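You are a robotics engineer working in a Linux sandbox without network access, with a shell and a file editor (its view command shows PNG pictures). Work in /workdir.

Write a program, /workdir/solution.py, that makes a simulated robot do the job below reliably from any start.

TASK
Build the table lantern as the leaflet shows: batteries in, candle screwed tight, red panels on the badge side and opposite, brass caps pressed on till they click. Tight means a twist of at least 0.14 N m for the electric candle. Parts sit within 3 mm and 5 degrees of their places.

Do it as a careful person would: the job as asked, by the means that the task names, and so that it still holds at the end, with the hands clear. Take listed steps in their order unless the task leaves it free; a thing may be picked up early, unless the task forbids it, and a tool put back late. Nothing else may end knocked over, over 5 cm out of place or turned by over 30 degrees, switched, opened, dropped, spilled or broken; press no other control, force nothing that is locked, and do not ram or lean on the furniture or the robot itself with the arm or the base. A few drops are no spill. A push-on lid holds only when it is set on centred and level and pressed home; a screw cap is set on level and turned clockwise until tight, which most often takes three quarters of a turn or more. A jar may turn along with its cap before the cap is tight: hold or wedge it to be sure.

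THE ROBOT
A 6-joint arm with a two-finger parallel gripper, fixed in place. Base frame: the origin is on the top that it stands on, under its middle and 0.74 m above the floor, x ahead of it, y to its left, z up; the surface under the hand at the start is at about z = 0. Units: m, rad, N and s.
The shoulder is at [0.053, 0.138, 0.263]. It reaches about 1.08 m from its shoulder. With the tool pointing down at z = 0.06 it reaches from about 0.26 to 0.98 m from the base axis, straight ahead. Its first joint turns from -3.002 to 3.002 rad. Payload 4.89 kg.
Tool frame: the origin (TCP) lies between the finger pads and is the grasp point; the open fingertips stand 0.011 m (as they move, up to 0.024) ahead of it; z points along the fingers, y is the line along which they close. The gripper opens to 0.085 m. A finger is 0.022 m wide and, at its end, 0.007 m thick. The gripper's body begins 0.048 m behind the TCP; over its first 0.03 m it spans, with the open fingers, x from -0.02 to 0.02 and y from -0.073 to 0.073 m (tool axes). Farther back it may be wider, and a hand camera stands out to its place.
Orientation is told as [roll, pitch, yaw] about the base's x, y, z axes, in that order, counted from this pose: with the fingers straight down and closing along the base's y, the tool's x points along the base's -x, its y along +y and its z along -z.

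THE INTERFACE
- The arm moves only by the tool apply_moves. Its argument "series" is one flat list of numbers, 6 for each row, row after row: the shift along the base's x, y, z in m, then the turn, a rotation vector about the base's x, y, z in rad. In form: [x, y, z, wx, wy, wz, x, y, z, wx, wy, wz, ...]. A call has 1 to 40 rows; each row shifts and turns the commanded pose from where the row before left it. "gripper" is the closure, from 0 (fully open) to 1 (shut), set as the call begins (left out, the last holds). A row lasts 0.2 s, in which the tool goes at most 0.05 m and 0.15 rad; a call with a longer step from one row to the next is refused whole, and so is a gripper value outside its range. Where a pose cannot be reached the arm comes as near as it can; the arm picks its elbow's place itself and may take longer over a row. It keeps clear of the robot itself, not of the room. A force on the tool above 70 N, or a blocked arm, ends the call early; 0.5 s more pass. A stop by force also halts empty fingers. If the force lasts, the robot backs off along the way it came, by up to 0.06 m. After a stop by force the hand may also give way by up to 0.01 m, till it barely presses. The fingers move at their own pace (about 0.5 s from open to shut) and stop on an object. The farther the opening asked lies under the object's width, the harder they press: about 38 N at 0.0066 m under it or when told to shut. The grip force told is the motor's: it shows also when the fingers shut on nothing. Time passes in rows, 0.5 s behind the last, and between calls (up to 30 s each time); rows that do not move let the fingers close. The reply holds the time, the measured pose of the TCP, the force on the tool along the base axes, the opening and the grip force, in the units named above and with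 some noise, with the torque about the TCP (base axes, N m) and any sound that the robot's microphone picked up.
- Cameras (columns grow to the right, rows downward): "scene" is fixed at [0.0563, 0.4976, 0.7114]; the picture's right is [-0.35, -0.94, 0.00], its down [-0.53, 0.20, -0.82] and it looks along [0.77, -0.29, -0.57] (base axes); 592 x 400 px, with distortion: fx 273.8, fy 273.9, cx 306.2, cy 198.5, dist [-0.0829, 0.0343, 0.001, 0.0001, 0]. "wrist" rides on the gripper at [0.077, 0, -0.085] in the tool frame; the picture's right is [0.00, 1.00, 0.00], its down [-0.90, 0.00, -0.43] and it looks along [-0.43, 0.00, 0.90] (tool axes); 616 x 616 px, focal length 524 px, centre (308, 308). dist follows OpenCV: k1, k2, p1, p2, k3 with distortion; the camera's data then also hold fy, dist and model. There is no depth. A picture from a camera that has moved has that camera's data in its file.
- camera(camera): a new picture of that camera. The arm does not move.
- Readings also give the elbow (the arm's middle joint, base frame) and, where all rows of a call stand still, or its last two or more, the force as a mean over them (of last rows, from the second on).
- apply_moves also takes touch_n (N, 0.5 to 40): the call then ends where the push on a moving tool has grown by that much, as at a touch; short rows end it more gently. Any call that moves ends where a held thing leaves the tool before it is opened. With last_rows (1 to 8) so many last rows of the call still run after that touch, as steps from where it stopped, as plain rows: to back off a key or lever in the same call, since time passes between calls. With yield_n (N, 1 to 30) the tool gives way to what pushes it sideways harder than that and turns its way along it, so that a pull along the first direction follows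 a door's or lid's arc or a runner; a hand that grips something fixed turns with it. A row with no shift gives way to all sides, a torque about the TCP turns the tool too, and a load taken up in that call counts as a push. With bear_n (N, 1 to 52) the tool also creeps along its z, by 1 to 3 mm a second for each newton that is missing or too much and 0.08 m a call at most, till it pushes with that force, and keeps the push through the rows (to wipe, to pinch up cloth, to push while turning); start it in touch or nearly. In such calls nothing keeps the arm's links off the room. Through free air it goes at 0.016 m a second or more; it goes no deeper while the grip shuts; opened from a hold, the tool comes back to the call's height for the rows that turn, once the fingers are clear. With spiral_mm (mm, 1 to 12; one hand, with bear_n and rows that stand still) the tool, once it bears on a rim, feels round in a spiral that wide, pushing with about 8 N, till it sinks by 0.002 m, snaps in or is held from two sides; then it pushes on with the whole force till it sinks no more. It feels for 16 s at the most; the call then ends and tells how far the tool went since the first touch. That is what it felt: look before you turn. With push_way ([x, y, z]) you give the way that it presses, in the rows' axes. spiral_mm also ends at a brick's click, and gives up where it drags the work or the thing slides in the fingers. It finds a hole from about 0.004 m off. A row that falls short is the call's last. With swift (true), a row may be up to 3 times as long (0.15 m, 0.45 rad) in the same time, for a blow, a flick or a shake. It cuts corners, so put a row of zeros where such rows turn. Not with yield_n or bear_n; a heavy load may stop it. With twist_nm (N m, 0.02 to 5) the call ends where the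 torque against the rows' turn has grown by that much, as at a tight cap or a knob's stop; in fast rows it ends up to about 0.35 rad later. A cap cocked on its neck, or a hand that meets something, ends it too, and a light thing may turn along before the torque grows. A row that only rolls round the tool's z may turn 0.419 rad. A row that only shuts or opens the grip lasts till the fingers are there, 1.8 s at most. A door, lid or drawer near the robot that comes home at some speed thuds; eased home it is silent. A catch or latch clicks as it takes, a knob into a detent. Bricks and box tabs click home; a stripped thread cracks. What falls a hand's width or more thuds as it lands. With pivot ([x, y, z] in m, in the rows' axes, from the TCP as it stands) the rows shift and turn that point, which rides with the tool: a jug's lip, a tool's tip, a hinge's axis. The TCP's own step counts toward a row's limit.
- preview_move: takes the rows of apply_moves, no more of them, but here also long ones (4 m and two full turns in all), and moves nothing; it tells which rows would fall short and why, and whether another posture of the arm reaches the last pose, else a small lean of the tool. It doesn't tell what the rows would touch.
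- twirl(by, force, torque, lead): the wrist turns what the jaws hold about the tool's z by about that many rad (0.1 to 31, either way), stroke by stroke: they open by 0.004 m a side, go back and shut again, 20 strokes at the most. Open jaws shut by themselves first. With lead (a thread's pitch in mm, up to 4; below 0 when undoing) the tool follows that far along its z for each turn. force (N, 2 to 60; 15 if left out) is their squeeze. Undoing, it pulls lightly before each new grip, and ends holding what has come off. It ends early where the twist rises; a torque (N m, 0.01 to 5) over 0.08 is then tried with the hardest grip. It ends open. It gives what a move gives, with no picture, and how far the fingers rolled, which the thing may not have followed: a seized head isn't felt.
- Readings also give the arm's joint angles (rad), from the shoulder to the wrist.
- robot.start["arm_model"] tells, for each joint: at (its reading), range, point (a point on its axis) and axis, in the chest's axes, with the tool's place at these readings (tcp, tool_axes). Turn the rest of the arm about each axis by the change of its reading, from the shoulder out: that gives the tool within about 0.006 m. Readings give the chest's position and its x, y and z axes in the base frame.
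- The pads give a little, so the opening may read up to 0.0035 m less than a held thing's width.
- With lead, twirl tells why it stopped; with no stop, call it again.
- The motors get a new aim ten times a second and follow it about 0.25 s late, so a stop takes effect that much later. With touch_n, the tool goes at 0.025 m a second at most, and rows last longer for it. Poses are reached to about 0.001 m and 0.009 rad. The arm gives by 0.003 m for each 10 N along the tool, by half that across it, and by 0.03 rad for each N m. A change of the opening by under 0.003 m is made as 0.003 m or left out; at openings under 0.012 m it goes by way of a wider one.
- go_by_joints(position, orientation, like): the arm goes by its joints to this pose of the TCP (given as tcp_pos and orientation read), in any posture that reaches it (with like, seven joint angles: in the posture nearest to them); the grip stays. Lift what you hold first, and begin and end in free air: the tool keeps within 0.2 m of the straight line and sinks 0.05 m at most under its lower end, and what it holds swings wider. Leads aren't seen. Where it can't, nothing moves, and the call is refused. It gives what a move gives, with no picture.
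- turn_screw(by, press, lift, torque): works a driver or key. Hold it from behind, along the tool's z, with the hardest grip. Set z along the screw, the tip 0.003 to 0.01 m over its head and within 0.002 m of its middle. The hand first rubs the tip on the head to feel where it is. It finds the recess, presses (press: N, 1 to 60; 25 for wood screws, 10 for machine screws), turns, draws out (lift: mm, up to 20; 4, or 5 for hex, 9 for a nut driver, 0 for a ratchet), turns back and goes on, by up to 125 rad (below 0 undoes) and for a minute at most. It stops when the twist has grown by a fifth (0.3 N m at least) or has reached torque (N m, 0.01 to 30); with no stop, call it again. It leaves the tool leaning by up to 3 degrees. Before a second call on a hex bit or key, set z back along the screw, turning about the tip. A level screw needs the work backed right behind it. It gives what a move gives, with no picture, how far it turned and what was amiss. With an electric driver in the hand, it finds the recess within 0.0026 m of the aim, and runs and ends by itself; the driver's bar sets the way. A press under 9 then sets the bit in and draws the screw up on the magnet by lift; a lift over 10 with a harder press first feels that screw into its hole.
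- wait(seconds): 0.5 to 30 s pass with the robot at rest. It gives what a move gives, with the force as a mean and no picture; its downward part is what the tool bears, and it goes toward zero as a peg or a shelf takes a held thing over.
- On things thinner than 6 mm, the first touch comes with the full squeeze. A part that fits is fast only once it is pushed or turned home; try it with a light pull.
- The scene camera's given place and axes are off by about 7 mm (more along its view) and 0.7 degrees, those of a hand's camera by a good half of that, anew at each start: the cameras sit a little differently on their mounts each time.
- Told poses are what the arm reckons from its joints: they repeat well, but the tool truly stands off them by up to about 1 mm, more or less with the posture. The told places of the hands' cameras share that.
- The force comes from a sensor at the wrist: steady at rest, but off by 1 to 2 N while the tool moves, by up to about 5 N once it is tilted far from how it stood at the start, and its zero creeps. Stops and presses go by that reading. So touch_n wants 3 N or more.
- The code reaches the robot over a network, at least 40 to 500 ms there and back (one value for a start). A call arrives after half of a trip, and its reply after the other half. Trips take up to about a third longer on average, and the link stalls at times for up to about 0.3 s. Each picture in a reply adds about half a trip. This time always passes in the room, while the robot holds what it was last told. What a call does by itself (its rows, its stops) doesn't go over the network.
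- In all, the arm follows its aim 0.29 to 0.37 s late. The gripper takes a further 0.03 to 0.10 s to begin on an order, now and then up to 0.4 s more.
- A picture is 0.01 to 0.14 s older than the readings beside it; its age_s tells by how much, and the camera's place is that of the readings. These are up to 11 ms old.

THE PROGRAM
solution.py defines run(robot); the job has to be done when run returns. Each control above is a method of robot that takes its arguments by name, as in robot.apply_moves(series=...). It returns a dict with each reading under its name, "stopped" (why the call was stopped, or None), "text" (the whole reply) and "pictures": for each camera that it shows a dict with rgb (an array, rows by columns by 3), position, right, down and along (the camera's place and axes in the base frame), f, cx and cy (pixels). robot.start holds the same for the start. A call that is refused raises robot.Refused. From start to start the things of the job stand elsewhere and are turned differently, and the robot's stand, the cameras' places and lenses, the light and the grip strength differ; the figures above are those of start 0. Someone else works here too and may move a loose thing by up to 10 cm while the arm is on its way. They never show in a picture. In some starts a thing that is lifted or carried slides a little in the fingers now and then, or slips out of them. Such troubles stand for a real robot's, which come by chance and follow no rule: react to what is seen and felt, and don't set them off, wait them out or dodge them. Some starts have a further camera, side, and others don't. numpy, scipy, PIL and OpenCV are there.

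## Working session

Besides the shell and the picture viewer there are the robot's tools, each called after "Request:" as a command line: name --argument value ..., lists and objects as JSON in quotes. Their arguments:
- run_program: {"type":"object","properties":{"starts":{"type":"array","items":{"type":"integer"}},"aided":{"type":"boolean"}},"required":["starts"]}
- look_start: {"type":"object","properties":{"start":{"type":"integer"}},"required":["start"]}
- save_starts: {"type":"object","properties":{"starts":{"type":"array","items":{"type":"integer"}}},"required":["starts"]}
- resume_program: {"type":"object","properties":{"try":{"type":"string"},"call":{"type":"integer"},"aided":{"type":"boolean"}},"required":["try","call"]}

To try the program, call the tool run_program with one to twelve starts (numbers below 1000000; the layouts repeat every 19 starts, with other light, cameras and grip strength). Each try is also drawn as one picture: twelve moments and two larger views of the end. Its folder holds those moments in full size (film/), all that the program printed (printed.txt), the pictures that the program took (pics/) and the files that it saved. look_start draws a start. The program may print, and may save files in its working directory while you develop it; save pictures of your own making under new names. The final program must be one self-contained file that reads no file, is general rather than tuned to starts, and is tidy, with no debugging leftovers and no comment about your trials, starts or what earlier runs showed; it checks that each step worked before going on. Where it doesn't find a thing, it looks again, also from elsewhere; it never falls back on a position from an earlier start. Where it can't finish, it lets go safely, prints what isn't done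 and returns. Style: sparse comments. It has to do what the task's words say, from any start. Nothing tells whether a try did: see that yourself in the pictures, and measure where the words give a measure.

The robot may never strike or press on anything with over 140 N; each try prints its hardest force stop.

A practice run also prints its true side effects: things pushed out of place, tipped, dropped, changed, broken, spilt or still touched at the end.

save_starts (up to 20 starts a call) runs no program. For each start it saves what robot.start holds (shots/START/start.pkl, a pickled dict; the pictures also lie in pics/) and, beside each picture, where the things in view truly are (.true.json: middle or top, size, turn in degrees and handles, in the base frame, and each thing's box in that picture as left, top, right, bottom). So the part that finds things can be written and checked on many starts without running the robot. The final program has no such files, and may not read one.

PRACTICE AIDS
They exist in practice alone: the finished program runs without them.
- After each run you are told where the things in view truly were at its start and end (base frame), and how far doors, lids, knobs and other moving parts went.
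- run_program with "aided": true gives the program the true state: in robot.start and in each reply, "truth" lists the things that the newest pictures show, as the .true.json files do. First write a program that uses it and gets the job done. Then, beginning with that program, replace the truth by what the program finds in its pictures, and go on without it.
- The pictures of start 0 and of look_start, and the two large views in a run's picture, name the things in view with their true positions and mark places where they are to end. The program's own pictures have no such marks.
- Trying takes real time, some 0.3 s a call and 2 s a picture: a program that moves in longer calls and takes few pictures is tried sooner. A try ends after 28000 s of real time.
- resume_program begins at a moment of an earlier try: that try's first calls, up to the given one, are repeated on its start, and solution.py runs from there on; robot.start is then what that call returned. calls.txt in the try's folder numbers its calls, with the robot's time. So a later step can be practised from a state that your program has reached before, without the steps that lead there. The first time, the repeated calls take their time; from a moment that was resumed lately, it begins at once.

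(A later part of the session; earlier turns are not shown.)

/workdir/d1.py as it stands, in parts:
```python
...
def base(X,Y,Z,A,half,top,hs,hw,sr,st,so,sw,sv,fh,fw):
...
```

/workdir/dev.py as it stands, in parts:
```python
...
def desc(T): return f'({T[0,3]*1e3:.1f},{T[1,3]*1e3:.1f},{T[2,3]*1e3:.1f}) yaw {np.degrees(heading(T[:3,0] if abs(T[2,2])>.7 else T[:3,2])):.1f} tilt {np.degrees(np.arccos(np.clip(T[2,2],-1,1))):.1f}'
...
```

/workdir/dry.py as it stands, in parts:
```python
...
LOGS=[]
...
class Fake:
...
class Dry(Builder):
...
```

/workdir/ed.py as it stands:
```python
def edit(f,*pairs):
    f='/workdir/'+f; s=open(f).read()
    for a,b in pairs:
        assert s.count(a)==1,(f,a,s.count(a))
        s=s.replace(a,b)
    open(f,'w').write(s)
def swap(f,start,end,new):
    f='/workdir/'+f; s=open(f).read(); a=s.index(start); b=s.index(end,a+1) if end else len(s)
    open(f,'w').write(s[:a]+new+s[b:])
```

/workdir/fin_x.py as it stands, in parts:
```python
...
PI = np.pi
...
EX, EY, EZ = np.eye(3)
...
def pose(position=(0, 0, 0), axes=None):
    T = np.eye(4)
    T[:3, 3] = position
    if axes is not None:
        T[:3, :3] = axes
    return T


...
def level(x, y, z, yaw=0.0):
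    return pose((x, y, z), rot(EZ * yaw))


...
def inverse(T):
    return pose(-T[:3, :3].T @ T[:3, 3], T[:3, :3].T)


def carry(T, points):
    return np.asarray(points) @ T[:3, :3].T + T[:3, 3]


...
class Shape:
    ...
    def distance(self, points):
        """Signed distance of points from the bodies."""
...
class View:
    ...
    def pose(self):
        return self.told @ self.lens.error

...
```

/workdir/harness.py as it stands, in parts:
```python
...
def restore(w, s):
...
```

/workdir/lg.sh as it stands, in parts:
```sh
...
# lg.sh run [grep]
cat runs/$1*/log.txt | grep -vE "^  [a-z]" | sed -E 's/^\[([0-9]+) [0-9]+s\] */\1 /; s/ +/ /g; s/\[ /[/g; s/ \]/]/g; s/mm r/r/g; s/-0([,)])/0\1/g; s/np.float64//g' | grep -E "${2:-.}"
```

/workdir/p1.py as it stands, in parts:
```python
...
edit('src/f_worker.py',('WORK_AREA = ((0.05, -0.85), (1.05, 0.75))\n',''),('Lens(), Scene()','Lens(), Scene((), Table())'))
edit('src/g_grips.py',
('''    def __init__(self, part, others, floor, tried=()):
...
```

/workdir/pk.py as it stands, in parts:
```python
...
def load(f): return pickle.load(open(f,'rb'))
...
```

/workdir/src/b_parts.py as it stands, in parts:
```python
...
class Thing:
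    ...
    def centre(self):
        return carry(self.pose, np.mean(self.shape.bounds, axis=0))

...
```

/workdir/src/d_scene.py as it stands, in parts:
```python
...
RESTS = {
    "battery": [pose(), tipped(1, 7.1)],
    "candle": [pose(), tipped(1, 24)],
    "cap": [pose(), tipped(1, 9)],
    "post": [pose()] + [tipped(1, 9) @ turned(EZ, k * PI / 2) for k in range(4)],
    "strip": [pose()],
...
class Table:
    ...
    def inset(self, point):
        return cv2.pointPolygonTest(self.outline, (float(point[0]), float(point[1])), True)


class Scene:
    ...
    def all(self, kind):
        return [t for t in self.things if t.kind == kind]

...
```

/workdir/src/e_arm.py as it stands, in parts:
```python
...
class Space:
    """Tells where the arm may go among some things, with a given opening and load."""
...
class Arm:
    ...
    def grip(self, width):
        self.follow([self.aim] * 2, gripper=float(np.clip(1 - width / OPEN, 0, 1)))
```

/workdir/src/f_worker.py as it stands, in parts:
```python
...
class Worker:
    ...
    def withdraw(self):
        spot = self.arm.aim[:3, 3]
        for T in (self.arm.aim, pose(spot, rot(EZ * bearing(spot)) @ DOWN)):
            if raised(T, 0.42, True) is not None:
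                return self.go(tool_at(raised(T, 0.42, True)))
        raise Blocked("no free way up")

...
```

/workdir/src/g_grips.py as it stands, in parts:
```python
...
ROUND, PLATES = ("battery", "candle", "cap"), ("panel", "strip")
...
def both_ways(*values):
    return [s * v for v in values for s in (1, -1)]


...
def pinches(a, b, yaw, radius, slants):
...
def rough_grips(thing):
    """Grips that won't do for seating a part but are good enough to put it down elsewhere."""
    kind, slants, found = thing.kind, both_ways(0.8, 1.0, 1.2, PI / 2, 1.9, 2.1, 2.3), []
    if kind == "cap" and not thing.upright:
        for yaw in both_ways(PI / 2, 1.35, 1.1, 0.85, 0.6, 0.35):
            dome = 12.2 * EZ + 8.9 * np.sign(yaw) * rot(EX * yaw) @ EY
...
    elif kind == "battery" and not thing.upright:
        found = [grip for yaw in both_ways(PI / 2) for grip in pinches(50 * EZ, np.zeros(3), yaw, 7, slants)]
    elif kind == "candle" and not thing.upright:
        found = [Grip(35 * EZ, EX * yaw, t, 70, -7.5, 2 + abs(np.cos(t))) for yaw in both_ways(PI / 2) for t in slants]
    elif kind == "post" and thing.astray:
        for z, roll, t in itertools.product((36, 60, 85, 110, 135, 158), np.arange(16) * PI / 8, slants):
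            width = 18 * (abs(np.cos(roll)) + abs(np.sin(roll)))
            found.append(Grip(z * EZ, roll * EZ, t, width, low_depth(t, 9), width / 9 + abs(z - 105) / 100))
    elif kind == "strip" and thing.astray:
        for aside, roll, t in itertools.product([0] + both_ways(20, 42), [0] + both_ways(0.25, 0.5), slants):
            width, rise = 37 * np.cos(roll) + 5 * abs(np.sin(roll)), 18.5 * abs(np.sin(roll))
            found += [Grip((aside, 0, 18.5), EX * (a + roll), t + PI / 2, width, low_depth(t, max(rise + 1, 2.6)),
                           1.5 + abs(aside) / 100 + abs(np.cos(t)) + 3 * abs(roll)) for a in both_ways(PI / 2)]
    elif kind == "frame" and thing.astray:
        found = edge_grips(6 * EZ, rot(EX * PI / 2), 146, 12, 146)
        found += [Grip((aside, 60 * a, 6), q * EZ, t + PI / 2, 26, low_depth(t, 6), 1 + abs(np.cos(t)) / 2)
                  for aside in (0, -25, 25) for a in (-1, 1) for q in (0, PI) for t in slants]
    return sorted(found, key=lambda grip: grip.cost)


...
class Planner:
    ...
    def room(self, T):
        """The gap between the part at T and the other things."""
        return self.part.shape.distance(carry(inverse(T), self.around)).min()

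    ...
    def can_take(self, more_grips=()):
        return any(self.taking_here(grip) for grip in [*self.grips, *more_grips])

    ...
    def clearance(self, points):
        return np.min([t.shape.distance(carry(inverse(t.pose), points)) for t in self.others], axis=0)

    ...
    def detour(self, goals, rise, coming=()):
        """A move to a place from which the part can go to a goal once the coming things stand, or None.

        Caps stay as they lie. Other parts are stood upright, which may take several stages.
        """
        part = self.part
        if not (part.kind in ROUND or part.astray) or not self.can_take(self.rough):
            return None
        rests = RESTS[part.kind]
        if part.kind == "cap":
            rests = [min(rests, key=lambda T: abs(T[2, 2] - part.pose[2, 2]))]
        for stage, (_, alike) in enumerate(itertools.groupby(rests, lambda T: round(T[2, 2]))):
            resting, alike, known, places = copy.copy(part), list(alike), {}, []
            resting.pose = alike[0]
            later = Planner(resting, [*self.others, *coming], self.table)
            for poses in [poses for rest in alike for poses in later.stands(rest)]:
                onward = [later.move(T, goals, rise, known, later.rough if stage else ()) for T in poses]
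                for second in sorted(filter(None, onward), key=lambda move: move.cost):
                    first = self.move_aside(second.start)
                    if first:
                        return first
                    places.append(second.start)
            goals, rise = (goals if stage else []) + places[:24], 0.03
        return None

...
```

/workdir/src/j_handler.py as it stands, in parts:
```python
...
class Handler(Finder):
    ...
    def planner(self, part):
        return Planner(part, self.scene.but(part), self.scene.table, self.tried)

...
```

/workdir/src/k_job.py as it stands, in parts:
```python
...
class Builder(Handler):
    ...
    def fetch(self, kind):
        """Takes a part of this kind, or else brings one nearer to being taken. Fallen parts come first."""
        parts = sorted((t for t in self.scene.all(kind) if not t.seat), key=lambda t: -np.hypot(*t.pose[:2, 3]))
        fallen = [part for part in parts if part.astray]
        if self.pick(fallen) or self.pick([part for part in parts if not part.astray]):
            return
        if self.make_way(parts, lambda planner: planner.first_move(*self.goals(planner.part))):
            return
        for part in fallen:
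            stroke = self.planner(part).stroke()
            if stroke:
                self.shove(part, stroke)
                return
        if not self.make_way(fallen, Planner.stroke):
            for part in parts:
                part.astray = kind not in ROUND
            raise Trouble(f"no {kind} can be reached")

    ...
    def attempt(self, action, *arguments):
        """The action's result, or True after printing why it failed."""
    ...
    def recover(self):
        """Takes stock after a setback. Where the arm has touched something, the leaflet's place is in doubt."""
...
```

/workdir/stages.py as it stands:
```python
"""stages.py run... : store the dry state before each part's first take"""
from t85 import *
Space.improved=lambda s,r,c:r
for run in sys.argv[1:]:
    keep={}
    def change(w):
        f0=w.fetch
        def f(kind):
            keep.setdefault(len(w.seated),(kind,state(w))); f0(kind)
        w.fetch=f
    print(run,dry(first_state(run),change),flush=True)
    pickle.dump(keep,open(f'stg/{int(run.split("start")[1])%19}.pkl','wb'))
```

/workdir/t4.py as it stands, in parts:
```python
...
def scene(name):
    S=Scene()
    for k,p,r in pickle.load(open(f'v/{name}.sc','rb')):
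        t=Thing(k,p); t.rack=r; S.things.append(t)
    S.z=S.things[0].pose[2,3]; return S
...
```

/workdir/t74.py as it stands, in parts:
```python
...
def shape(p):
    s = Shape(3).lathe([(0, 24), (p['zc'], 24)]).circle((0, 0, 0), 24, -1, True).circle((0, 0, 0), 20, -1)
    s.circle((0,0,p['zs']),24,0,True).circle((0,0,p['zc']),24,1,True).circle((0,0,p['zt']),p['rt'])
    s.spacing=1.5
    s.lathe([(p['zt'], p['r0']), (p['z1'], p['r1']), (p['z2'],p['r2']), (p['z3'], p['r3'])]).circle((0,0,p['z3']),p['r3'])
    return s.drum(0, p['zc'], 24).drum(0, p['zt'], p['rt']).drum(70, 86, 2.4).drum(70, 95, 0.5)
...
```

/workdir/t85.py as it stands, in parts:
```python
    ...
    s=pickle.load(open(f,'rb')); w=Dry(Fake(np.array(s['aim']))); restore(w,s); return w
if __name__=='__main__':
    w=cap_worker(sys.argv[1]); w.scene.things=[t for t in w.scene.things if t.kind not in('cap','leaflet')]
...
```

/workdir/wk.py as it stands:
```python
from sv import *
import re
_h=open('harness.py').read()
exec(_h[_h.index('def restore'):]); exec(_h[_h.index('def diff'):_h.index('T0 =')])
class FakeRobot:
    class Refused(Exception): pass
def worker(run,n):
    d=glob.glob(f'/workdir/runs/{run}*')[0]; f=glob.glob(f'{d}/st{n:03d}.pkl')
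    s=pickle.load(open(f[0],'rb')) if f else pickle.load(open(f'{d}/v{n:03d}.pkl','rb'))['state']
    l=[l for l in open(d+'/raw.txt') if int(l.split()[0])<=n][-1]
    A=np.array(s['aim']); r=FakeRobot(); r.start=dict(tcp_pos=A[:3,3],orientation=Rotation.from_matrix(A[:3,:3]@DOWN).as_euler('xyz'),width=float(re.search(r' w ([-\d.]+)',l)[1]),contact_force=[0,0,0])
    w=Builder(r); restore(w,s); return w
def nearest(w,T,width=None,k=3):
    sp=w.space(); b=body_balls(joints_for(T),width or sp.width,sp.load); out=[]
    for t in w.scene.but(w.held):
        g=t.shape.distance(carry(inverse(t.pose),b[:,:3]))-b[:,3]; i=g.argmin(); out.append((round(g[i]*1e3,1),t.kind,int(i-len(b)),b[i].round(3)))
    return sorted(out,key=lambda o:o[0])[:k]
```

```bash
cd /workdir && (python3 dry.py -v 052_start175 | cut -c1-150 | grep -v "post\|panel\|strip\|PUT [3-9]\|PUT 1[0-9]" | head -32 > /tmp/a.txt & python3 dry.py -v 053_start177 | cut -c1-150 | grep -A1 "candle" > /tmp/b.txt; wait); cat /tmp/a.txt /tmp/b.txt
```

```text
052_start175 76s down 6 slide ['leaflet', 'leaflet', 'leaflet'] q [-1.7 -0.4] {'setback: no free way for the arm': 2, 'setback: the candle has to be t
TAKE cap (847.4,-207.7,28.7) yaw 146.3 tilt 90.0 2.3765725092602805 [-0.4258  1.0126  1.0968  2.1094  1.5708 -2.1299]
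DOWN (664.8,181.0,28.7) yaw 60.0 tilt 90.0
TAKE battery (786.8,-139.2,19.7) yaw 0.0 tilt 0.0 0.0 [-0.3714  0.8306  1.3819  2.2124  1.5708 -0.3714]
PUT 0 [-0.5808  1.0454  0.8531  1.8984  1.5708  2.401 ]
PRESS battery 0 0.0
TAKE battery (561.6,-337.6,19.7) yaw 0.0 tilt 0.0 0.25687717361379797 [-0.757   0.6469  1.7051  2.2057  1.7077 -0.747 ]
PUT 1 [-0.6388  0.9231  1.1447  2.2083  1.428   2.353 ]
PRESS battery 0 0.0
TAKE candle (724.5,-178.3,43.7) yaw -172.4 tilt 90.0 0.6945478574275592 [-0.5385  0.6768  1.841   2.6521  1.4649 -0.6643]
DOWN (330.0,-630.0,19.7) yaw -135.0 tilt 0.0
SETBACK no free way for the arm
DOWN (282.5,-630.0,43.7) yaw 0.0 tilt 90.0
SETBACK the candle has to be taken anew
TAKE candle (282.5,-630.0,43.7) yaw 0.0 tilt 90.0 0.698661233915767 [-1.2415  0.8413  1.4465  2.1627  1.9208  1.9222]
DOWN (330.0,-630.0,19.7) yaw -135.0 tilt 0.0
SETBACK no free way for the arm
DOWN (330.0,-677.5,43.7) yaw 90.0 tilt 90.0
SETBACK the candle has to be taken anew
TAKE candle (330.0,-677.5,43.7) yaw 90.0 tilt 90.0 0.4801950809098539 [-1.3131  0.8022  1.9173  3.2751  1.7089  0.2182]
PUT 2 [-0.3722  1.1007  1.2549  3.0242  2.3821 -2.399 ]
SLIDE leaflet (475.8,-199.7,19.7) yaw 103.4 tilt 0.0 (495.2,-195.0,19.7) yaw 96.5 tilt 0.0
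SLIDE leaflet (495.2,-195.0,19.7) yaw 96.5 tilt 0.0 (413.0,-355.5,19.7) yaw 110.3 tilt 0.0
SLIDE leaflet (413.0,-355.5,19.7) yaw 110.3 tilt 0.0 (475.8,-199.7,19.7) yaw 103.4 tilt 0.0
TAKE frame (781.6,33.9,19.7) yaw -103.0 tilt 0.0 0.0 [-0.1397  0.7998  1.4499  2.2497  1.5708  1.6579]
TAKE cap (700.7,-281.6,28.7) yaw 96.2 tilt 90.0 0.4942288506515842 [-0.481   0.7908  1.6916  2.6951  1.8769  0.9489]
PRESS cap 0 -5.456052276642254e-10
TAKE cap (719.8,-134.3,28.7) yaw 77.2 tilt 90.0 0.5197533551899984 [-0.1748  0.8448  1.5627  2.3767  2.1409  1.6279]
PRESS cap 0 -2.1824347884447093e-09
TAKE cap (664.8,181.0,28.7) yaw 60.0 tilt 90.0 0.5737769627808313 [0.2504 0.8984 1.3178 1.7943 1.9675 2.4308]
PRESS cap 0.24 0.25795819811939846
TAKE cap (590.5,-256.5,28.7) yaw -8.5 tilt 90.0 0.25 [-0.6351  0.6822  1.7311  2.2621  1.6505  2.6602]
TAKE candle (502.6,-85.6,44.2) yaw 49.5 tilt 90.0 2.3623577544766734 [-0.4033  0.393   2.298   2.7585  1.592   0.3035]
DOWN (528.9,-346.2,44.2) yaw -30.0 tilt 90.0
TAKE candle (528.9,-346.2,44.2) yaw -30.0 tilt 90.0 0.2886463214961061 [-0.7868  0.9139  1.2396  1.5986  1.7118  2.9186]
PUT 2 [-0.9222  1.0872  0.8959  1.3077  0.7646  0.7333]
```

```bash
cd /workdir && python3 - <<'EOF'
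from ed import edit
edit('src/g_grips.py',
("""        \"\"\"A move to a place from which the part can go to a goal once the coming things stand, or None.

        Caps stay as they lie. Other parts are stood upright, which may take several stages.
        \"\"\"
        part = self.part
        if not (part.kind in ROUND or part.astray) or not self.can_take(self.rough):
            return None
        rests = RESTS[part.kind]
        if part.kind == "cap":
            rests = [min(rests, key=lambda T: abs(T[2, 2] - part.pose[2, 2]))]
        for stage, (_, alike) in enumerate(itertools.groupby(rests, lambda T: round(T[2, 2]))):
            resting, alike, known, places = copy.copy(part), list(alike), {}, []
""","""        \"\"\"A move to a place from which the part can go to a goal once the coming things stand, or None.\"\"\"
        part, rests = self.part, RESTS[self.part.kind]
        if not (part.kind in ROUND or part.astray) or not self.can_take(self.rough):
            return None
        as_now = min(rests, key=lambda T: abs(T[2, 2] - part.pose[2, 2]))
        return (part.kind in ROUND and self.by_stages([as_now], goals, rise, coming)) or self.by_stages(rests, goals, rise, coming)

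    def by_stages(self, rests, goals, rise, coming):
        \"\"\"The first move of a detour on which the part rests in some of these ways, ever nearer to upright, or None.\"\"\"
        for stage, (_, alike) in enumerate(itertools.groupby(rests, lambda T: round(T[2, 2]))):
            resting, alike, known, places = copy.copy(self.part), list(alike), {}, []
"""))
EOF
cat > fzr.py <<'EOF'
"""fzr.py kind seed0 n : drop a round part at random and plan on"""
from t85 import *
import io,contextlib
Space.improved=lambda s,r,c:r
STAGES={'battery':(0,1),'candle':(2,),'cap':(16,17,18,19)}
def case(kind,seed):
    rng=np.random.default_rng(seed); lay=seed%19; keep=pickle.load(open(f'stg/{lay}.pkl','rb'))
    n=rng.choice(STAGES[kind]); s=keep[n][1]; w=Dry(Fake(np.array(s['aim']))); restore(w,s); w.withdraw()
    parts=[t for t in w.scene.all(kind) if not t.seat]; part=parts[rng.integers(len(parts))]
    if kind=='cap': w.scene.things=[t for t in w.scene.things if t is part or t not in parts]
    a=part.centre.copy(); p=w.planner(part)
    while True:
        c=a[:2]+rng.random()**2*(w.base.pose[:2,3]-a[:2])+rng.normal(0,.07,2)
        rest=RESTS[kind][int(rng.random()<(.85 if kind!='battery' else 1))]
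        T=level(*c,w.scene.z,rng.random()*2*PI)@rest; t=Thing(kind,T)
        if w.scene.table.inset(t.centre)>.01 and p.clearance(carry(T,t.shape.cloud)).min()>.0003 and p.clearance(np.array([t.centre+h*EZ for h in np.arange(.02,.25,.01)])).min()>0: break
    part.pose=T; return w,part
def trial(kind,seed):
    w,part=case(kind,seed); d=desc(part.pose); LOGS.clear(); t=time.time(); o=io.StringIO(); bad=0
    with contextlib.redirect_stdout(o):
        for _ in range(30):
            w.attempt(w.step)
            if w.unsettled: w.recover(); bad+=1
            if part.seat or bad>3 or 'can be reached' in o.getvalue(): break
    c=collections.Counter(a[0] for a in LOGS)
    return part.seat is not None,f"{seed} L{seed%19} {d} {time.time()-t:.0f}s down {c['DOWN']} slide {c['SLIDE']} {set(o.getvalue().replace('setback: ','').strip().split(chr(10)))}",bad
if __name__=='__main__':
    kind=sys.argv[1]; n=0
    for seed in range(int(sys.argv[2]),int(sys.argv[2])+int(sys.argv[3])):
        ok,s,bad=trial(kind,seed); n+=ok
        if not ok or bad: print('ok ' if ok else 'BAD',s,flush=True)
    print(kind,n,'ok')
EOF
python3 stages.py 052_start175 | cut -c1-120; (timeout 500 python3 fzr.py battery 0 95 > f1.txt 2>&1 & timeout 500 python3 fzr.py cap 0 114 > f2.txt 2>&1; wait); cat f1.txt f2.txt | cut -c1-170
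```

```text
052_start175 36s down 3 slide ['leaflet', 'leaflet', 'leaflet'] q [-1.7 -0.4] {'the lantern is built': 1}
BAD 1 L1 (787.6,-185.5,27.7) yaw -88.7 tilt 90.0 1s down 0 slide 0 {'no battery can be reached'}
ok  4 L4 (644.1,-304.6,26.8) yaw 133.1 tilt 90.0 17s down 2 slide 0 {'no free way for the arm'}
ok  23 L4 (572.4,-233.5,26.8) yaw 140.1 tilt 90.0 18s down 2 slide 0 {'no free way for the arm'}
BAD 26 L7 (621.1,-111.9,27.6) yaw 92.6 tilt 90.0 1s down 0 slide 0 {'no battery can be reached'}
BAD 30 L11 (715.8,-427.4,27.6) yaw -47.7 tilt 90.0 1s down 0 slide 0 {'no battery can be reached'}
BAD 37 L18 (564.2,-286.8,27.0) yaw -54.5 tilt 90.0 1s down 0 slide 0 {'no battery can be reached'}
ok  42 L4 (665.2,-274.1,26.8) yaw -8.8 tilt 90.0 32s down 2 slide 0 {'no free way for the arm'}
ok  61 L4 (730.1,-251.6,26.8) yaw 167.4 tilt 90.0 34s down 2 slide 0 {'no free way for the arm'}
cap 114 ok
```

```bash
cd /workdir && (timeout 1500 python3 fzr.py candle 0 76 > f3.txt 2>&1 &) ; cat > t90.py <<'EOF'
from fzr import *
ims=[]
for seed in map(int,sys.argv[2:]):
    w,part=case(sys.argv[1],seed); p=w.planner(part); c=part.centre
    ms=[m for m in map(p.taking_here,p.grips+p.rough) if m]
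    print(seed,len(ms),[round(m.grip.cost,2) for m in ms][:8],round(p.room(part.pose)*1e3,1))
    im=np.full((300,300,3),255,np.uint8); g=np.mgrid[:300,:300].reshape(2,-1).T; P=np.c_[c[0]+(g[:,1]-150)/1500,c[1]-(g[:,0]-150)/1500,0*g[:,0]+w.scene.z+.006]
    for t in w.scene.things: im[(t.shape.distance(carry(inverse(t.pose),P))<=0).reshape(300,300)]=(0,140,0) if t is part else (120,120,120)
    im[:,-1]=0; ims.append(im)
cv2.imwrite('v/a.png',np.hstack(ims))
EOF
python3 t90.py battery 1 26 30 37 | sed 's/np.float64//g'; cat > t91.py <<'EOF'
from fzr import *
print(trial(sys.argv[1],int(sys.argv[2])))
for a in LOGS:
    if a[0][0]!=' ': print(*a)
EOF
python3 t91.py battery 4
```

```text
1 0 [] 0.6
26 0 [] 3.5
30 0 [] 7.3
37 0 [] 5.4
(True, "4 L4 (644.1,-304.6,26.8) yaw 133.1 tilt 90.0 18s down 2 slide 0 {'no free way for the arm'}", 1)
TAKE battery (644.1,-304.6,26.8) yaw 133.1 tilt 90.0 0.3881550882959968 [-0.6768  0.6715  1.8044  2.4759  1.5708  0.1417]
DOWN (342.6,-651.8,26.8) yaw 120.0 tilt 90.0
TAKE battery (342.6,-651.8,26.8) yaw 120.0 tilt 90.0 0.29201668214106713 [-1.4582  0.7636  2.0383  3.3339  1.3532 -0.3515]
DOWN (330.0,-630.0,19.7) yaw -120.0 tilt 0.0
SETBACK no free way for the arm
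PUT 1 [-0.8766  0.9954  1.2909  2.3032  0.5709  1.5908]
```

View /workdir/v/a.png

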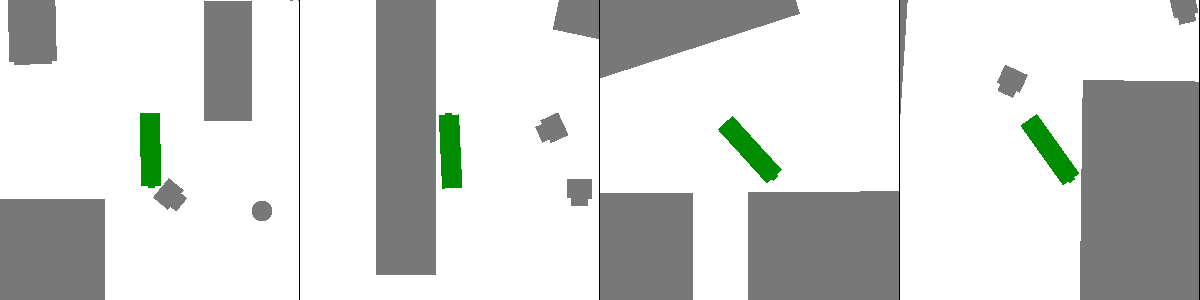

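```bash
cd /workdir && python3 - <<'EOF'
from ed import edit
edit('src/g_grips.py',
("""        found = [grip for yaw in both_ways(PI / 2) for grip in pinches(50 * EZ, np.zeros(3), yaw, 7, slants)]
""","""        for z in (25, 6, 43):
            found += pinches(z * EZ + 7 * EY, z * EZ - 7 * EY, 0, 7, slants)
        for edge, yaw in itertools.product(both_ways(3.5 * EY), both_ways(PI / 2)):
            found += pinches(50 * EZ + edge, edge, yaw, 7, slants)
"""))
EOF
for s in 1 26 30 37; do python3 t91.py battery $s | head -1; done; timeout 420 python3 fzr.py battery 62 57; cat f3.txt
```

```text
(True, "1 L1 (787.6,-185.5,27.7) yaw -88.7 tilt 90.0 2s down 1 slide 0 {''}", 0)
(False, "26 L7 (621.1,-111.9,27.6) yaw 92.6 tilt 90.0 3s down 0 slide 0 {'no battery can be reached'}", 1)
(True, "30 L11 (715.8,-427.4,27.6) yaw -47.7 tilt 90.0 2s down 1 slide 0 {''}", 0)
(True, "37 L18 (564.2,-286.8,27.0) yaw -54.5 tilt 90.0 2s down 1 slide 0 {''}", 0)
BAD 75 L18 (567.8,-245.0,27.0) yaw -58.6 tilt 90.0 2s down 0 slide 0 {'no battery can be reached'}
BAD 80 L4 (677.3,-281.8,26.8) yaw -56.5 tilt 90.0 18s down 4 slide 0 {'the battery has to be taken anew', 'no free way for the arm'}
candle 76 ok
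```

```bash
cd /workdir && ls && cmp solution.py fin_095.py && echo same && diff -r src src_bak_095
```

```text
alldry.out
alldry.sh
base0.py
blk.py
build.py
cal1.npy
capdir.pkl
capst_025_start40.pkl
capst_053_start179.pkl
capst_053_start180.pkl
d1.py
d2.py
d3.py
d4.py
d5.py
d6.py
dev.py
dims.py
dry.py
e.py
e1.py
e2.py
e3.py
e4.py
e5.py
e6.py
e7.py
e8.py
e9.py
ed.py
f1.txt
f2.txt
f3.txt
fin_056.py
fin_059.py
fin_082.py
fin_092.py
fin_095.py
fin_x.py
full.py
fzr.py
harness.py
hd.py
insp.py
insp2.py
insp3.py
lg.sh
log.txt
mont.py
mp.py
multi.py
o1.txt
o2.txt
o3.txt
o66.txt
o67.txt
p1.py
p2.py
p3.py
p4.py
pics
pk.py
pl.py
pl2.py
probe_self.py
r71.pkl
raw.sh
raw.txt
rc.sh
rec.sh
runs
s44.pkl
self2.pkl
shots
sl.py
solution.py
src
src_bak_026
src_bak_032
src_bak_043
src_bak_044
src_bak_047
src_bak_055
src_bak_058
src_bak_084
src_bak_092
src_bak_095
stages.py
start0
stg
sv.py
t1.py
t10.py
t11.py
t12.py
t13.py
t14.py
t15.py
t16.py
t17.py
t18.py
t19.py
t2.py
t20.py
t21.py
t22.py
t23.py
t24.py
t25.py
t26.py
t27.py
t28.py
t29.py
t3.py
t30.py
t31.py
t4.py
t40.py
t41.py
t42.py
t43.py
t44.py
t45.py
t46.py
t47.py
t48.py
t49.py
t5.py
t50.py
t51.py
t52.py
t53.py
t54.py
t55.py
t56.py
t57.py
t58.py
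t59.py
t6.py
t60.py
t61.py
t62.py
t63.py
t64.py
t65.py
t66.py
t67.py
t68.py
t69.py
t7.py
t70.py
t71.py
t72.py
t73.py
t74.py
t75.py
t76.py
t77.py
t78.py
t79.py
t8.py
t80.py
t81.py
t82.py
t83.pkl
t83.py
t84.py
t85.py
t86.py
t87.py
t88.py
t89.py
t9.py
t90.py
t91.py
top.py
tr.py
tt.py
v
why.py
wk.py
x1.py
x2.py
x3.py
x4.py
x5.py
same
diff -r src/g_grips.py src_bak_095/g_grips.py
106,109c106
<         for z in (25, 6, 43):
<             found += pinches(z * EZ + 7 * EY, z * EZ - 7 * EY, 0, 7, slants)
<         for edge, yaw in itertools.product(both_ways(3.5 * EY), both_ways(PI / 2)):
<             found += pinches(50 * EZ + edge, edge, yaw, 7, slants)
---
>         found = [grip for yaw in both_ways(PI / 2) for grip in pinches(50 * EZ, np.zeros(3), yaw, 7, slants)]
282,283c279,283
<         """A move to a place from which the part can go to a goal once the coming things stand, or None."""
<         part, rests = self.part, RESTS[self.part.kind]
---
>         """A move to a place from which the part can go to a goal once the coming things stand, or None.
> 
>         A fallen flat-sided part may have to be turned upright in several stages.
>         """
>         part = self.part
286,290c286,288
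<         as_now = min(rests, key=lambda T: abs(T[2, 2] - part.pose[2, 2]))
<         return (part.kind in ROUND and self.by_stages([as_now], goals, rise, coming)) or self.by_stages(rests, goals, rise, coming)
< 
<     def by_stages(self, rests, goals, rise, coming):
<         """The first move of a detour on which the part rests in some of these ways, ever nearer to upright, or None."""
---
>         rests = RESTS[part.kind]
>         if part.kind in ROUND:
>             rests = [min(rests, key=lambda T: abs(T[2, 2] - part.pose[2, 2]))]
292c290
<             resting, alike, known, places = copy.copy(self.part), list(alike), {}, []
---
>             resting, alike, known, places = copy.copy(part), list(alike), {}, []
```

```bash
cd /workdir && cat alldry.sh && cat full.py && cat e9.py && sed -n 85,125p src/g_grips.py && sed -n 270,325p src/g_grips.py
```

```text
#!/bin/bash
cd /workdir
python3 dry.py 025_start38 025_start39 025_start40 025_start43 025_start45 025_start46 026_start47 026_start48 026_start50 026_start51 026_start52 026_start53 026_start56 030_start63 030_start66 030_start68 030_start73 030_start74 030_start76 > o1.txt 2>&1 &
python3 dry.py 034_start120 034_start121 034_start122 034_start123 034_start124 034_start125 043_start126 043_start127 043_start128 043_start129 043_start130 043_start131 044_start132 044_start133 044_start134 044_start135 044_start136 045_start137 045_start139 045_start142 > o2.txt 2>&1
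wait; cat o1.txt o2.txt | sed "s/'leaflet'/L/g; s/{'the lantern is built': 1}/ok/" | cut -c1-200
def run(robot):
    w = Builder(Counted(robot))
    if STATE: restore(w, STATE)
    att = w.attempt; n = [0]
    def attempt(a, *k):
        r = att(a, *k); n[0] += w.unsettled and a == w.step
        if n[0] > 14: raise SystemError('dev stop')
        return r
    w.attempt = attempt
    try:
        w.build(); w.finish()
    except SystemError: pass
    except Exception:
        log(traceback.format_exc()); raise
    log('END', w.arm.reading['time_s'], time.process_time())
def run(robot):
    w = Builder(Counted(robot))
    while w.chores: w.attempt(w.step)
    if w.base_moved: w.follow_lantern()
    for part in w.scene.all('candle') + w.scene.all('battery'):
        if part.upright: continue
        p = w.planner(part); p.grips = []
        if part.kind == 'battery': p.rough = [g for g in p.rough if abs(carry(g.tool, fingertip(.05) * EZ)[1]) > .003]
        m = p.detour(*w.goals(part))
        if m:
            w.attempt(w.take, part, m)
            if w.held: w.attempt(w.set_down, m.end)
    att = w.attempt; n = [0]
    def attempt(a, *k):
        r = att(a, *k); n[0] += w.unsettled and a == w.step
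        if n[0] > 5 or any(t.secured for t in w.scene.all('candle')): raise SystemError('dev stop')
        return r
    w.attempt = attempt
    try: w.build()
    except SystemError: print('candle tight:', any(t.secured for t in w.scene.all('candle')))
                           cost + 2 * abs(skew) + 2 / depth, skew) for skew in both_ways(0.25, 0.5, 0.7) for depth in (7, 4)]
    return found


def pinches(a, b, yaw, radius, slants):
    """Grips that meet a lying round part at two points, closing at this angle to its cross section."""
    _, across, along = rot(EX * yaw).T
    width, offset = abs((a - b) @ across), abs((a - b) @ along)
    found = [Grip((a + b) / 2 + aside * along, EX * yaw, t, width, low_depth(t, radius),
                  2 + abs(np.cos(t)) + (abs(aside) + offset) / 20) for aside in [0] + both_ways(3, 6, 8.5) for t in slants]
    return [grip for grip in found if grip.covers(a, b)]


def rough_grips(thing):
    """Grips that won't do for seating a part but are good enough to put it down elsewhere."""
    kind, slants, found = thing.kind, both_ways(0.8, 1.0, 1.2, PI / 2, 1.9, 2.1, 2.3), []
    if kind == "cap" and not thing.upright:
        for yaw in both_ways(PI / 2, 1.35, 1.1, 0.85, 0.6, 0.35):
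            dome = 12.2 * EZ + 8.9 * np.sign(yaw) * rot(EX * yaw) @ EY
            found += pinches(dome, -8.9 * np.sign(yaw) * (abs(yaw) < PI / 2) * EY, yaw, 9, slants)
    elif kind == "battery" and not thing.upright:
        for z in (25, 6, 43):
            found += pinches(z * EZ + 7 * EY, z * EZ - 7 * EY, 0, 7, slants)
        for edge, yaw in itertools.product(both_ways(3.5 * EY), both_ways(PI / 2)):
            found += pinches(50 * EZ + edge, edge, yaw, 7, slants)
    elif kind == "candle" and not thing.upright:
        found = [Grip(35 * EZ, EX * yaw, t, 70, -7.5, 2 + abs(np.cos(t))) for yaw in both_ways(PI / 2) for t in slants]
    elif kind == "post" and thing.astray:
        for z, roll, t in itertools.product((36, 60, 85, 110, 135, 158), np.arange(16) * PI / 8, slants):
            width = 18 * (abs(np.cos(roll)) + abs(np.sin(roll)))
            found.append(Grip(z * EZ, roll * EZ, t, width, low_depth(t, 9), width / 9 + abs(z - 105) / 100))
    elif kind == "strip" and thing.astray:
        for aside, roll, t in itertools.product([0] + both_ways(20, 42), [0] + both_ways(0.25, 0.5), slants):
            width, rise = 37 * np.cos(roll) + 5 * abs(np.sin(roll)), 18.5 * abs(np.sin(roll))
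            found += [Grip((aside, 0, 18.5), EX * (a + roll), t + PI / 2, width, low_depth(t, max(rise + 1, 2.6)),
                           1.5 + abs(aside) / 100 + abs(np.cos(t)) + 3 * abs(roll)) for a in both_ways(PI / 2)]
    elif kind == "frame" and thing.astray:
        found = edge_grips(6 * EZ, rot(EX * PI / 2), 146, 12, 146)
        found += [Grip((aside, 60 * a, 6), q * EZ, t + PI / 2, 26, low_depth(t, 6), 1 + abs(np.cos(t)) / 2)
                  for aside in (0, -25, 25) for a in (-1, 1) for q in (0, PI) for t in slants]
    return sorted(found, key=lambda grip: grip.cost)
        return [T for rest in RESTS[self.part.kind] for poses in self.stands(rest) for T in poses]

    def move_aside(self, T):
        """The best move to this place, or None, also if the part was put there twice in vain."""
        if sum(near(T, P, 0.005, 4) for P in self.tried) > 1:
            return None
        move = self.move(self.part.pose, [T], 0.03, more_grips=self.rough)
        if move:
            move.end = T
        return move

    def detour(self, goals, rise, coming=()):
        """A move to a place from which the part can go to a goal once the coming things stand, or None."""
        part, rests = self.part, RESTS[self.part.kind]
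        if not (part.kind in ROUND or part.astray) or not self.can_take(self.rough):
            return None
        as_now = min(rests, key=lambda T: abs(T[2, 2] - part.pose[2, 2]))
        return (part.kind in ROUND and self.by_stages([as_now], goals, rise, coming)) or self.by_stages(rests, goals, rise, coming)

    def by_stages(self, rests, goals, rise, coming):
        """The first move of a detour on which the part rests in some of these ways, ever nearer to upright, or None."""
        for stage, (_, alike) in enumerate(itertools.groupby(rests, lambda T: round(T[2, 2]))):
            resting, alike, known, places = copy.copy(self.part), list(alike), {}, []
            resting.pose = alike[0]
            later = Planner(resting, [*self.others, *coming], self.table)
            for poses in [poses for rest in alike for poses in later.stands(rest)]:
                onward = [later.move(T, goals, rise, known, later.rough if stage else ()) for T in poses]
                for second in sorted(filter(None, onward), key=lambda move: move.cost):
                    first = self.move_aside(second.start)
                    if first:
                        return first
                    places.append(second.start)
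            goals, rise = (goals if stage else []) + places[:24], 0.03
        return None

    def shelving(self, goals, rise):
        """A move that leaves a plate flat on the post rack with its top edge jutting out, or None.

        A panel, held by its faces, is leant on the rack and tips onto it.
        """
        part, known, size = self.part, {}, np.ptp(self.part.shape.bounds, axis=0)
        if part.kind not in PLATES or not part.astray or not self.can_take(self.rough):
            return None
        for k, wall in itertools.product((2, 1, 3), self.walls(["post rack"])):
            centred = turned(EY, k * PI / 2) @ pose(-size / 2 * EZ)
            flat = wall @ pose((0, -0.006, 0.0285), rot(EX * PI / 2)) @ centred
            leaning = wall @ pose((0, 0.01, 0.001), rot(EX * 0.25)) @ pose(size[0 if k % 2 else 2] / 2 * EZ) @ centred
            end = flat if part.kind == "strip" else leaning
            move = min(self.room(flat), self.room(end)) > -0.001 and self.move_aside(end)
            if move and self.move(flat, goals, rise, known):
                return move
        return None

    def as_it_lies(self, spots):
        """The part's poses on these spots if it were laid down without being righted."""
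        part = self.part
```

```bash
cd /workdir && cat build.py && cat insp.py && ls runs | tail -15
```

```text
"""build.py [final | script.py [run_dir call]]"""
import glob,sys,pickle,re
s=''.join(open(f).read() for f in sorted(glob.glob('/workdir/src/[a-y]_*.py')))
a=sys.argv[1:]
if not a or a[0]=='final':
    s=''.join(l for l in s.splitlines(True) if not l.rstrip().endswith('# DEV'))
else:
    s+='\n\n'+open('/workdir/harness.py').read()
    if len(a)>1:
        d=glob.glob(f'/workdir/runs/{a[1]}*')[0]; n=int(a[2])
        f=glob.glob(f'{d}/st{n:03d}.pkl'); st=pickle.load(open(f[0],'rb')) if f else pickle.load(open(f'{d}/v{n:03d}.pkl','rb'))['state']
        s+=f'\nSTATE={st!r}\nCALLS[0]={n}\n'
    else: s+='\nSTATE=None\n'
    s+=open(a[0]).read()
open('/workdir/solution.py','w').write(s)
def run(robot):
    arm = Arm(robot); seen = []
    def note(r):
        for t in r.get('truth') or []:
            if 'centre' in t and not any(s['name'] == t['name'] and np.linalg.norm(np.subtract(s['centre'], t['centre'])) < .005 for s in seen): seen.append(t)
    note(robot.start); note(robot.camera(camera='scene'))
    b = next(t for t in seen if t['name'] == 'lantern base'); B = level(*b['centre'][:2], b['foot_top_z'][0], np.radians(b['yaw']))
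    want = dict(battery=2, candle=1, post=4, panel=4, strip=4, frame=1)
    mine = lambda k: [t for t in seen if k in t['name'] and 'rack' not in t['name'] and 'holder' not in t['name']]
    goto = lambda T: arm.fly(joint_line(joints_for(arm.aim, LEEWAY), joints_for(T)))
    for (x, y), lean in [((0, 0), .44), ((.05, 0), .44), ((0, .06), .44), ((0, -.06), .44), ((-.05, 0), .44), ((0, 0), 0), ((0, .06), 0), ((0, -.06), 0), ((.06, 0), 0)]:
        if all(len(mine(k)) >= n for k, n in want.items()): break
        target = B[:3, 3] + (x, y, .21); axes = rot(EZ * bearing(target)) @ rot(-EY * lean) @ DOWN
        eye = target - .2 * axes @ GAZE; T = pose(eye - axes @ CAMERA, axes); T[2, 3] = max(T[2, 3], B[2, 3] + .29)
        if joints_for(T) is None: continue
        goto(T); note(robot.camera(camera='wrist'))
    out = []
    for k, n in {**want, 'cap': 4}.items():
        e = []
        for t in mine(k):
            seats = [Thing(k, B @ s.pose).centre - .0065 * EZ * (k == 'candle') for s in SEATS if s.kind == k and s.red == ('red' in t['name'])]
            e.append((cdist([t['centre']], seats).min() * 1e3, t['tilt']))
        out.append(f'{k} {len(e)}/{n}' + (' %.1fmm %ddeg' % tuple(np.max(e, 0)) if e else ''))
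    print('; '.join(out))
    arm.grip(0); hs = []; space = Space(lantern(B, 'post', 'frame'), B[2, 3], 0.0)
    for s in SEATS[-4:]:
        spot = carry(B @ s.pose, .0207 * EZ)
        for lean in (0, .12, .24, .36):
            axes = rot(EZ * bearing(spot)) @ rot(-EY * lean)
            poses = [backed(pose(spot - 0.009 * EZ, axes @ rot(EZ * yaw) @ DOWN), fingertip(0) + 0.009) for yaw in np.arange(12) * PI / 6]
            costs = [awkwardness(space, T, shifted(T, .04 * EZ)) + 0.05 * apart(T, arm.aim)[1] for T in poses]
            if min(costs) < np.inf: break
        T = poses[np.argmin(costs)]
        goto(shifted(T, .04 * EZ)); arm.line(shifted(T, .007 * EZ), .01)
        arm.line(shifted(T, -.006 * EZ), .0005, touch_n=3)
        hs.append((arm.tool - T)[2, 3] * 1e3); arm.fly(straight(arm.aim, shifted(T, .04 * EZ), .02))
    print('cap tops over their clicked height, mm:', np.round(hs, 1), 'new click:', arm.clicked)
094_start1028
094_start1034
094_start1035
095_start1039
095_start1040
095_start1041
095_start1042
095_start1043
095_start1044
096_start1046
096_start1047
096_start1048
096_start1049
096_start1050
096_start1053
```

```bash
cd /workdir && grep -n "RESTS" -A6 src/b_parts.py src/g_grips.py | head -40; grep -n "def goals" -A22 src/*.py; python3 - <<'E'
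import json,glob
for s in range(19):
    f=glob.glob(f'shots/{s}/pics/*scene.true.json') or glob.glob(f'shots/{s}/*scene*.true.json')
    if not f: print(s,'none'); continue
    t=json.load(open(f[0]))
    t=t if isinstance(t,list) else t.get('things',t)
    print(s,[(x['name'],x.get('tilt')) for x in t if 'batter' in x['name'] or 'candle' in x['name']])
E
```

```text
src/g_grips.py:270:        return [T for rest in RESTS[self.part.kind] for poses in self.stands(rest) for T in poses]
src/g_grips.py-271-
src/g_grips.py-272-    def move_aside(self, T):
src/g_grips.py-273-        """The best move to this place, or None, also if the part was put there twice in vain."""
src/g_grips.py-274-        if sum(near(T, P, 0.005, 4) for P in self.tried) > 1:
src/g_grips.py-275-            return None
src/g_grips.py-276-        move = self.move(self.part.pose, [T], 0.03, more_grips=self.rough)
--
src/g_grips.py:283:        part, rests = self.part, RESTS[self.part.kind]
src/g_grips.py-284-        if not (part.kind in ROUND or part.astray) or not self.can_take(self.rough):
src/g_grips.py-285-            return None
src/g_grips.py-286-        as_now = min(rests, key=lambda T: abs(T[2, 2] - part.pose[2, 2]))
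src/g_grips.py-287-        return (part.kind in ROUND and self.by_stages([as_now], goals, rise, coming)) or self.by_stages(rests, goals, rise, coming)
src/g_grips.py-288-
src/g_grips.py-289-    def by_stages(self, rests, goals, rise, coming):
src/k_job.py:17:    def goals(self, part):
src/k_job.py-18-        return [self.base.pose @ seat.pose for seat in self.seats_for(part)], CLEAR[part.kind] + HEADROOM
src/k_job.py-19-
src/k_job.py-20-    def take_stock(self):
src/k_job.py-21-        views = self.look_round()
src/k_job.py-22-        for leaflet in self.scene.all("leaflet"):
src/k_job.py-23-            if shoulder_gap(leaflet) < 0.011:
src/k_job.py-24-                self.nudge(leaflet)
src/k_job.py-25-                views = self.look_round()
src/k_job.py-26-        self.find_parts(views)
src/k_job.py-27-
src/k_job.py-28-    def nudge(self, leaflet):
src/k_job.py-29-        """Draws the leaflet just out of the circle that the arm's shoulder sweeps."""
src/k_job.py-30-        steps = itertools.product(np.arange(-10, 11) * 0.01, np.arange(-3, 4) * 0.006, np.arange(-3, 4) * 0.04)
src/k_job.py-31-        planner = self.planner(leaflet)
src/k_job.py-32-        for T in planner.slides(steps, lambda P: shoulder_gap(Thing("leaflet", P)) > 0.02):
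src/k_job.py-33-            if planner.slide(T):
src/k_job.py-34-                if not near(T, leaflet.pose, 0.015, 0.1):
src/k_job.py-35-                    self.leaflet_due.setdefault(None, leaflet.pose)
src/k_job.py-36-                return self.slide(leaflet, T)
src/k_job.py-37-
src/k_job.py-38-    def place_base(self):
src/k_job.py-39-        """Slides the base to where it has room. It may not follow fully, so this chore comes twice."""
0 [('lantern battery', 0), ('lantern battery', 0)]
1 [('lantern battery', 0), ('lantern battery', 0)]
2 [('lantern battery', 0), ('lantern battery', 0)]
3 [('lantern battery', 0), ('lantern battery', 0)]
4 [('lantern battery', 0), ('lantern battery', 0)]
5 [('lantern battery', 0), ('lantern battery', 0)]
6 [('lantern battery', 0), ('lantern battery', 0)]
7 [('lantern battery', 0), ('lantern battery', 0)]
8 [('lantern battery', 0), ('lantern battery', 0)]
9 [('lantern battery', 0), ('lantern battery', 0)]
10 [('lantern battery', 0), ('lantern battery', 0)]
11 [('lantern battery', 0), ('lantern battery', 0)]
12 [('lantern battery', 0), ('lantern battery', 0)]
13 [('lantern battery', 0), ('lantern battery', 0)]
14 [('lantern battery', 0), ('lantern battery', 0)]
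15 [('lantern battery', 0), ('lantern battery', 0)]
16 [('lantern battery', 0), ('lantern battery', 0)]
17 [('lantern battery', 0), ('lantern battery', 0)]
18 [('lantern battery', 0), ('lantern battery', 0)]
```

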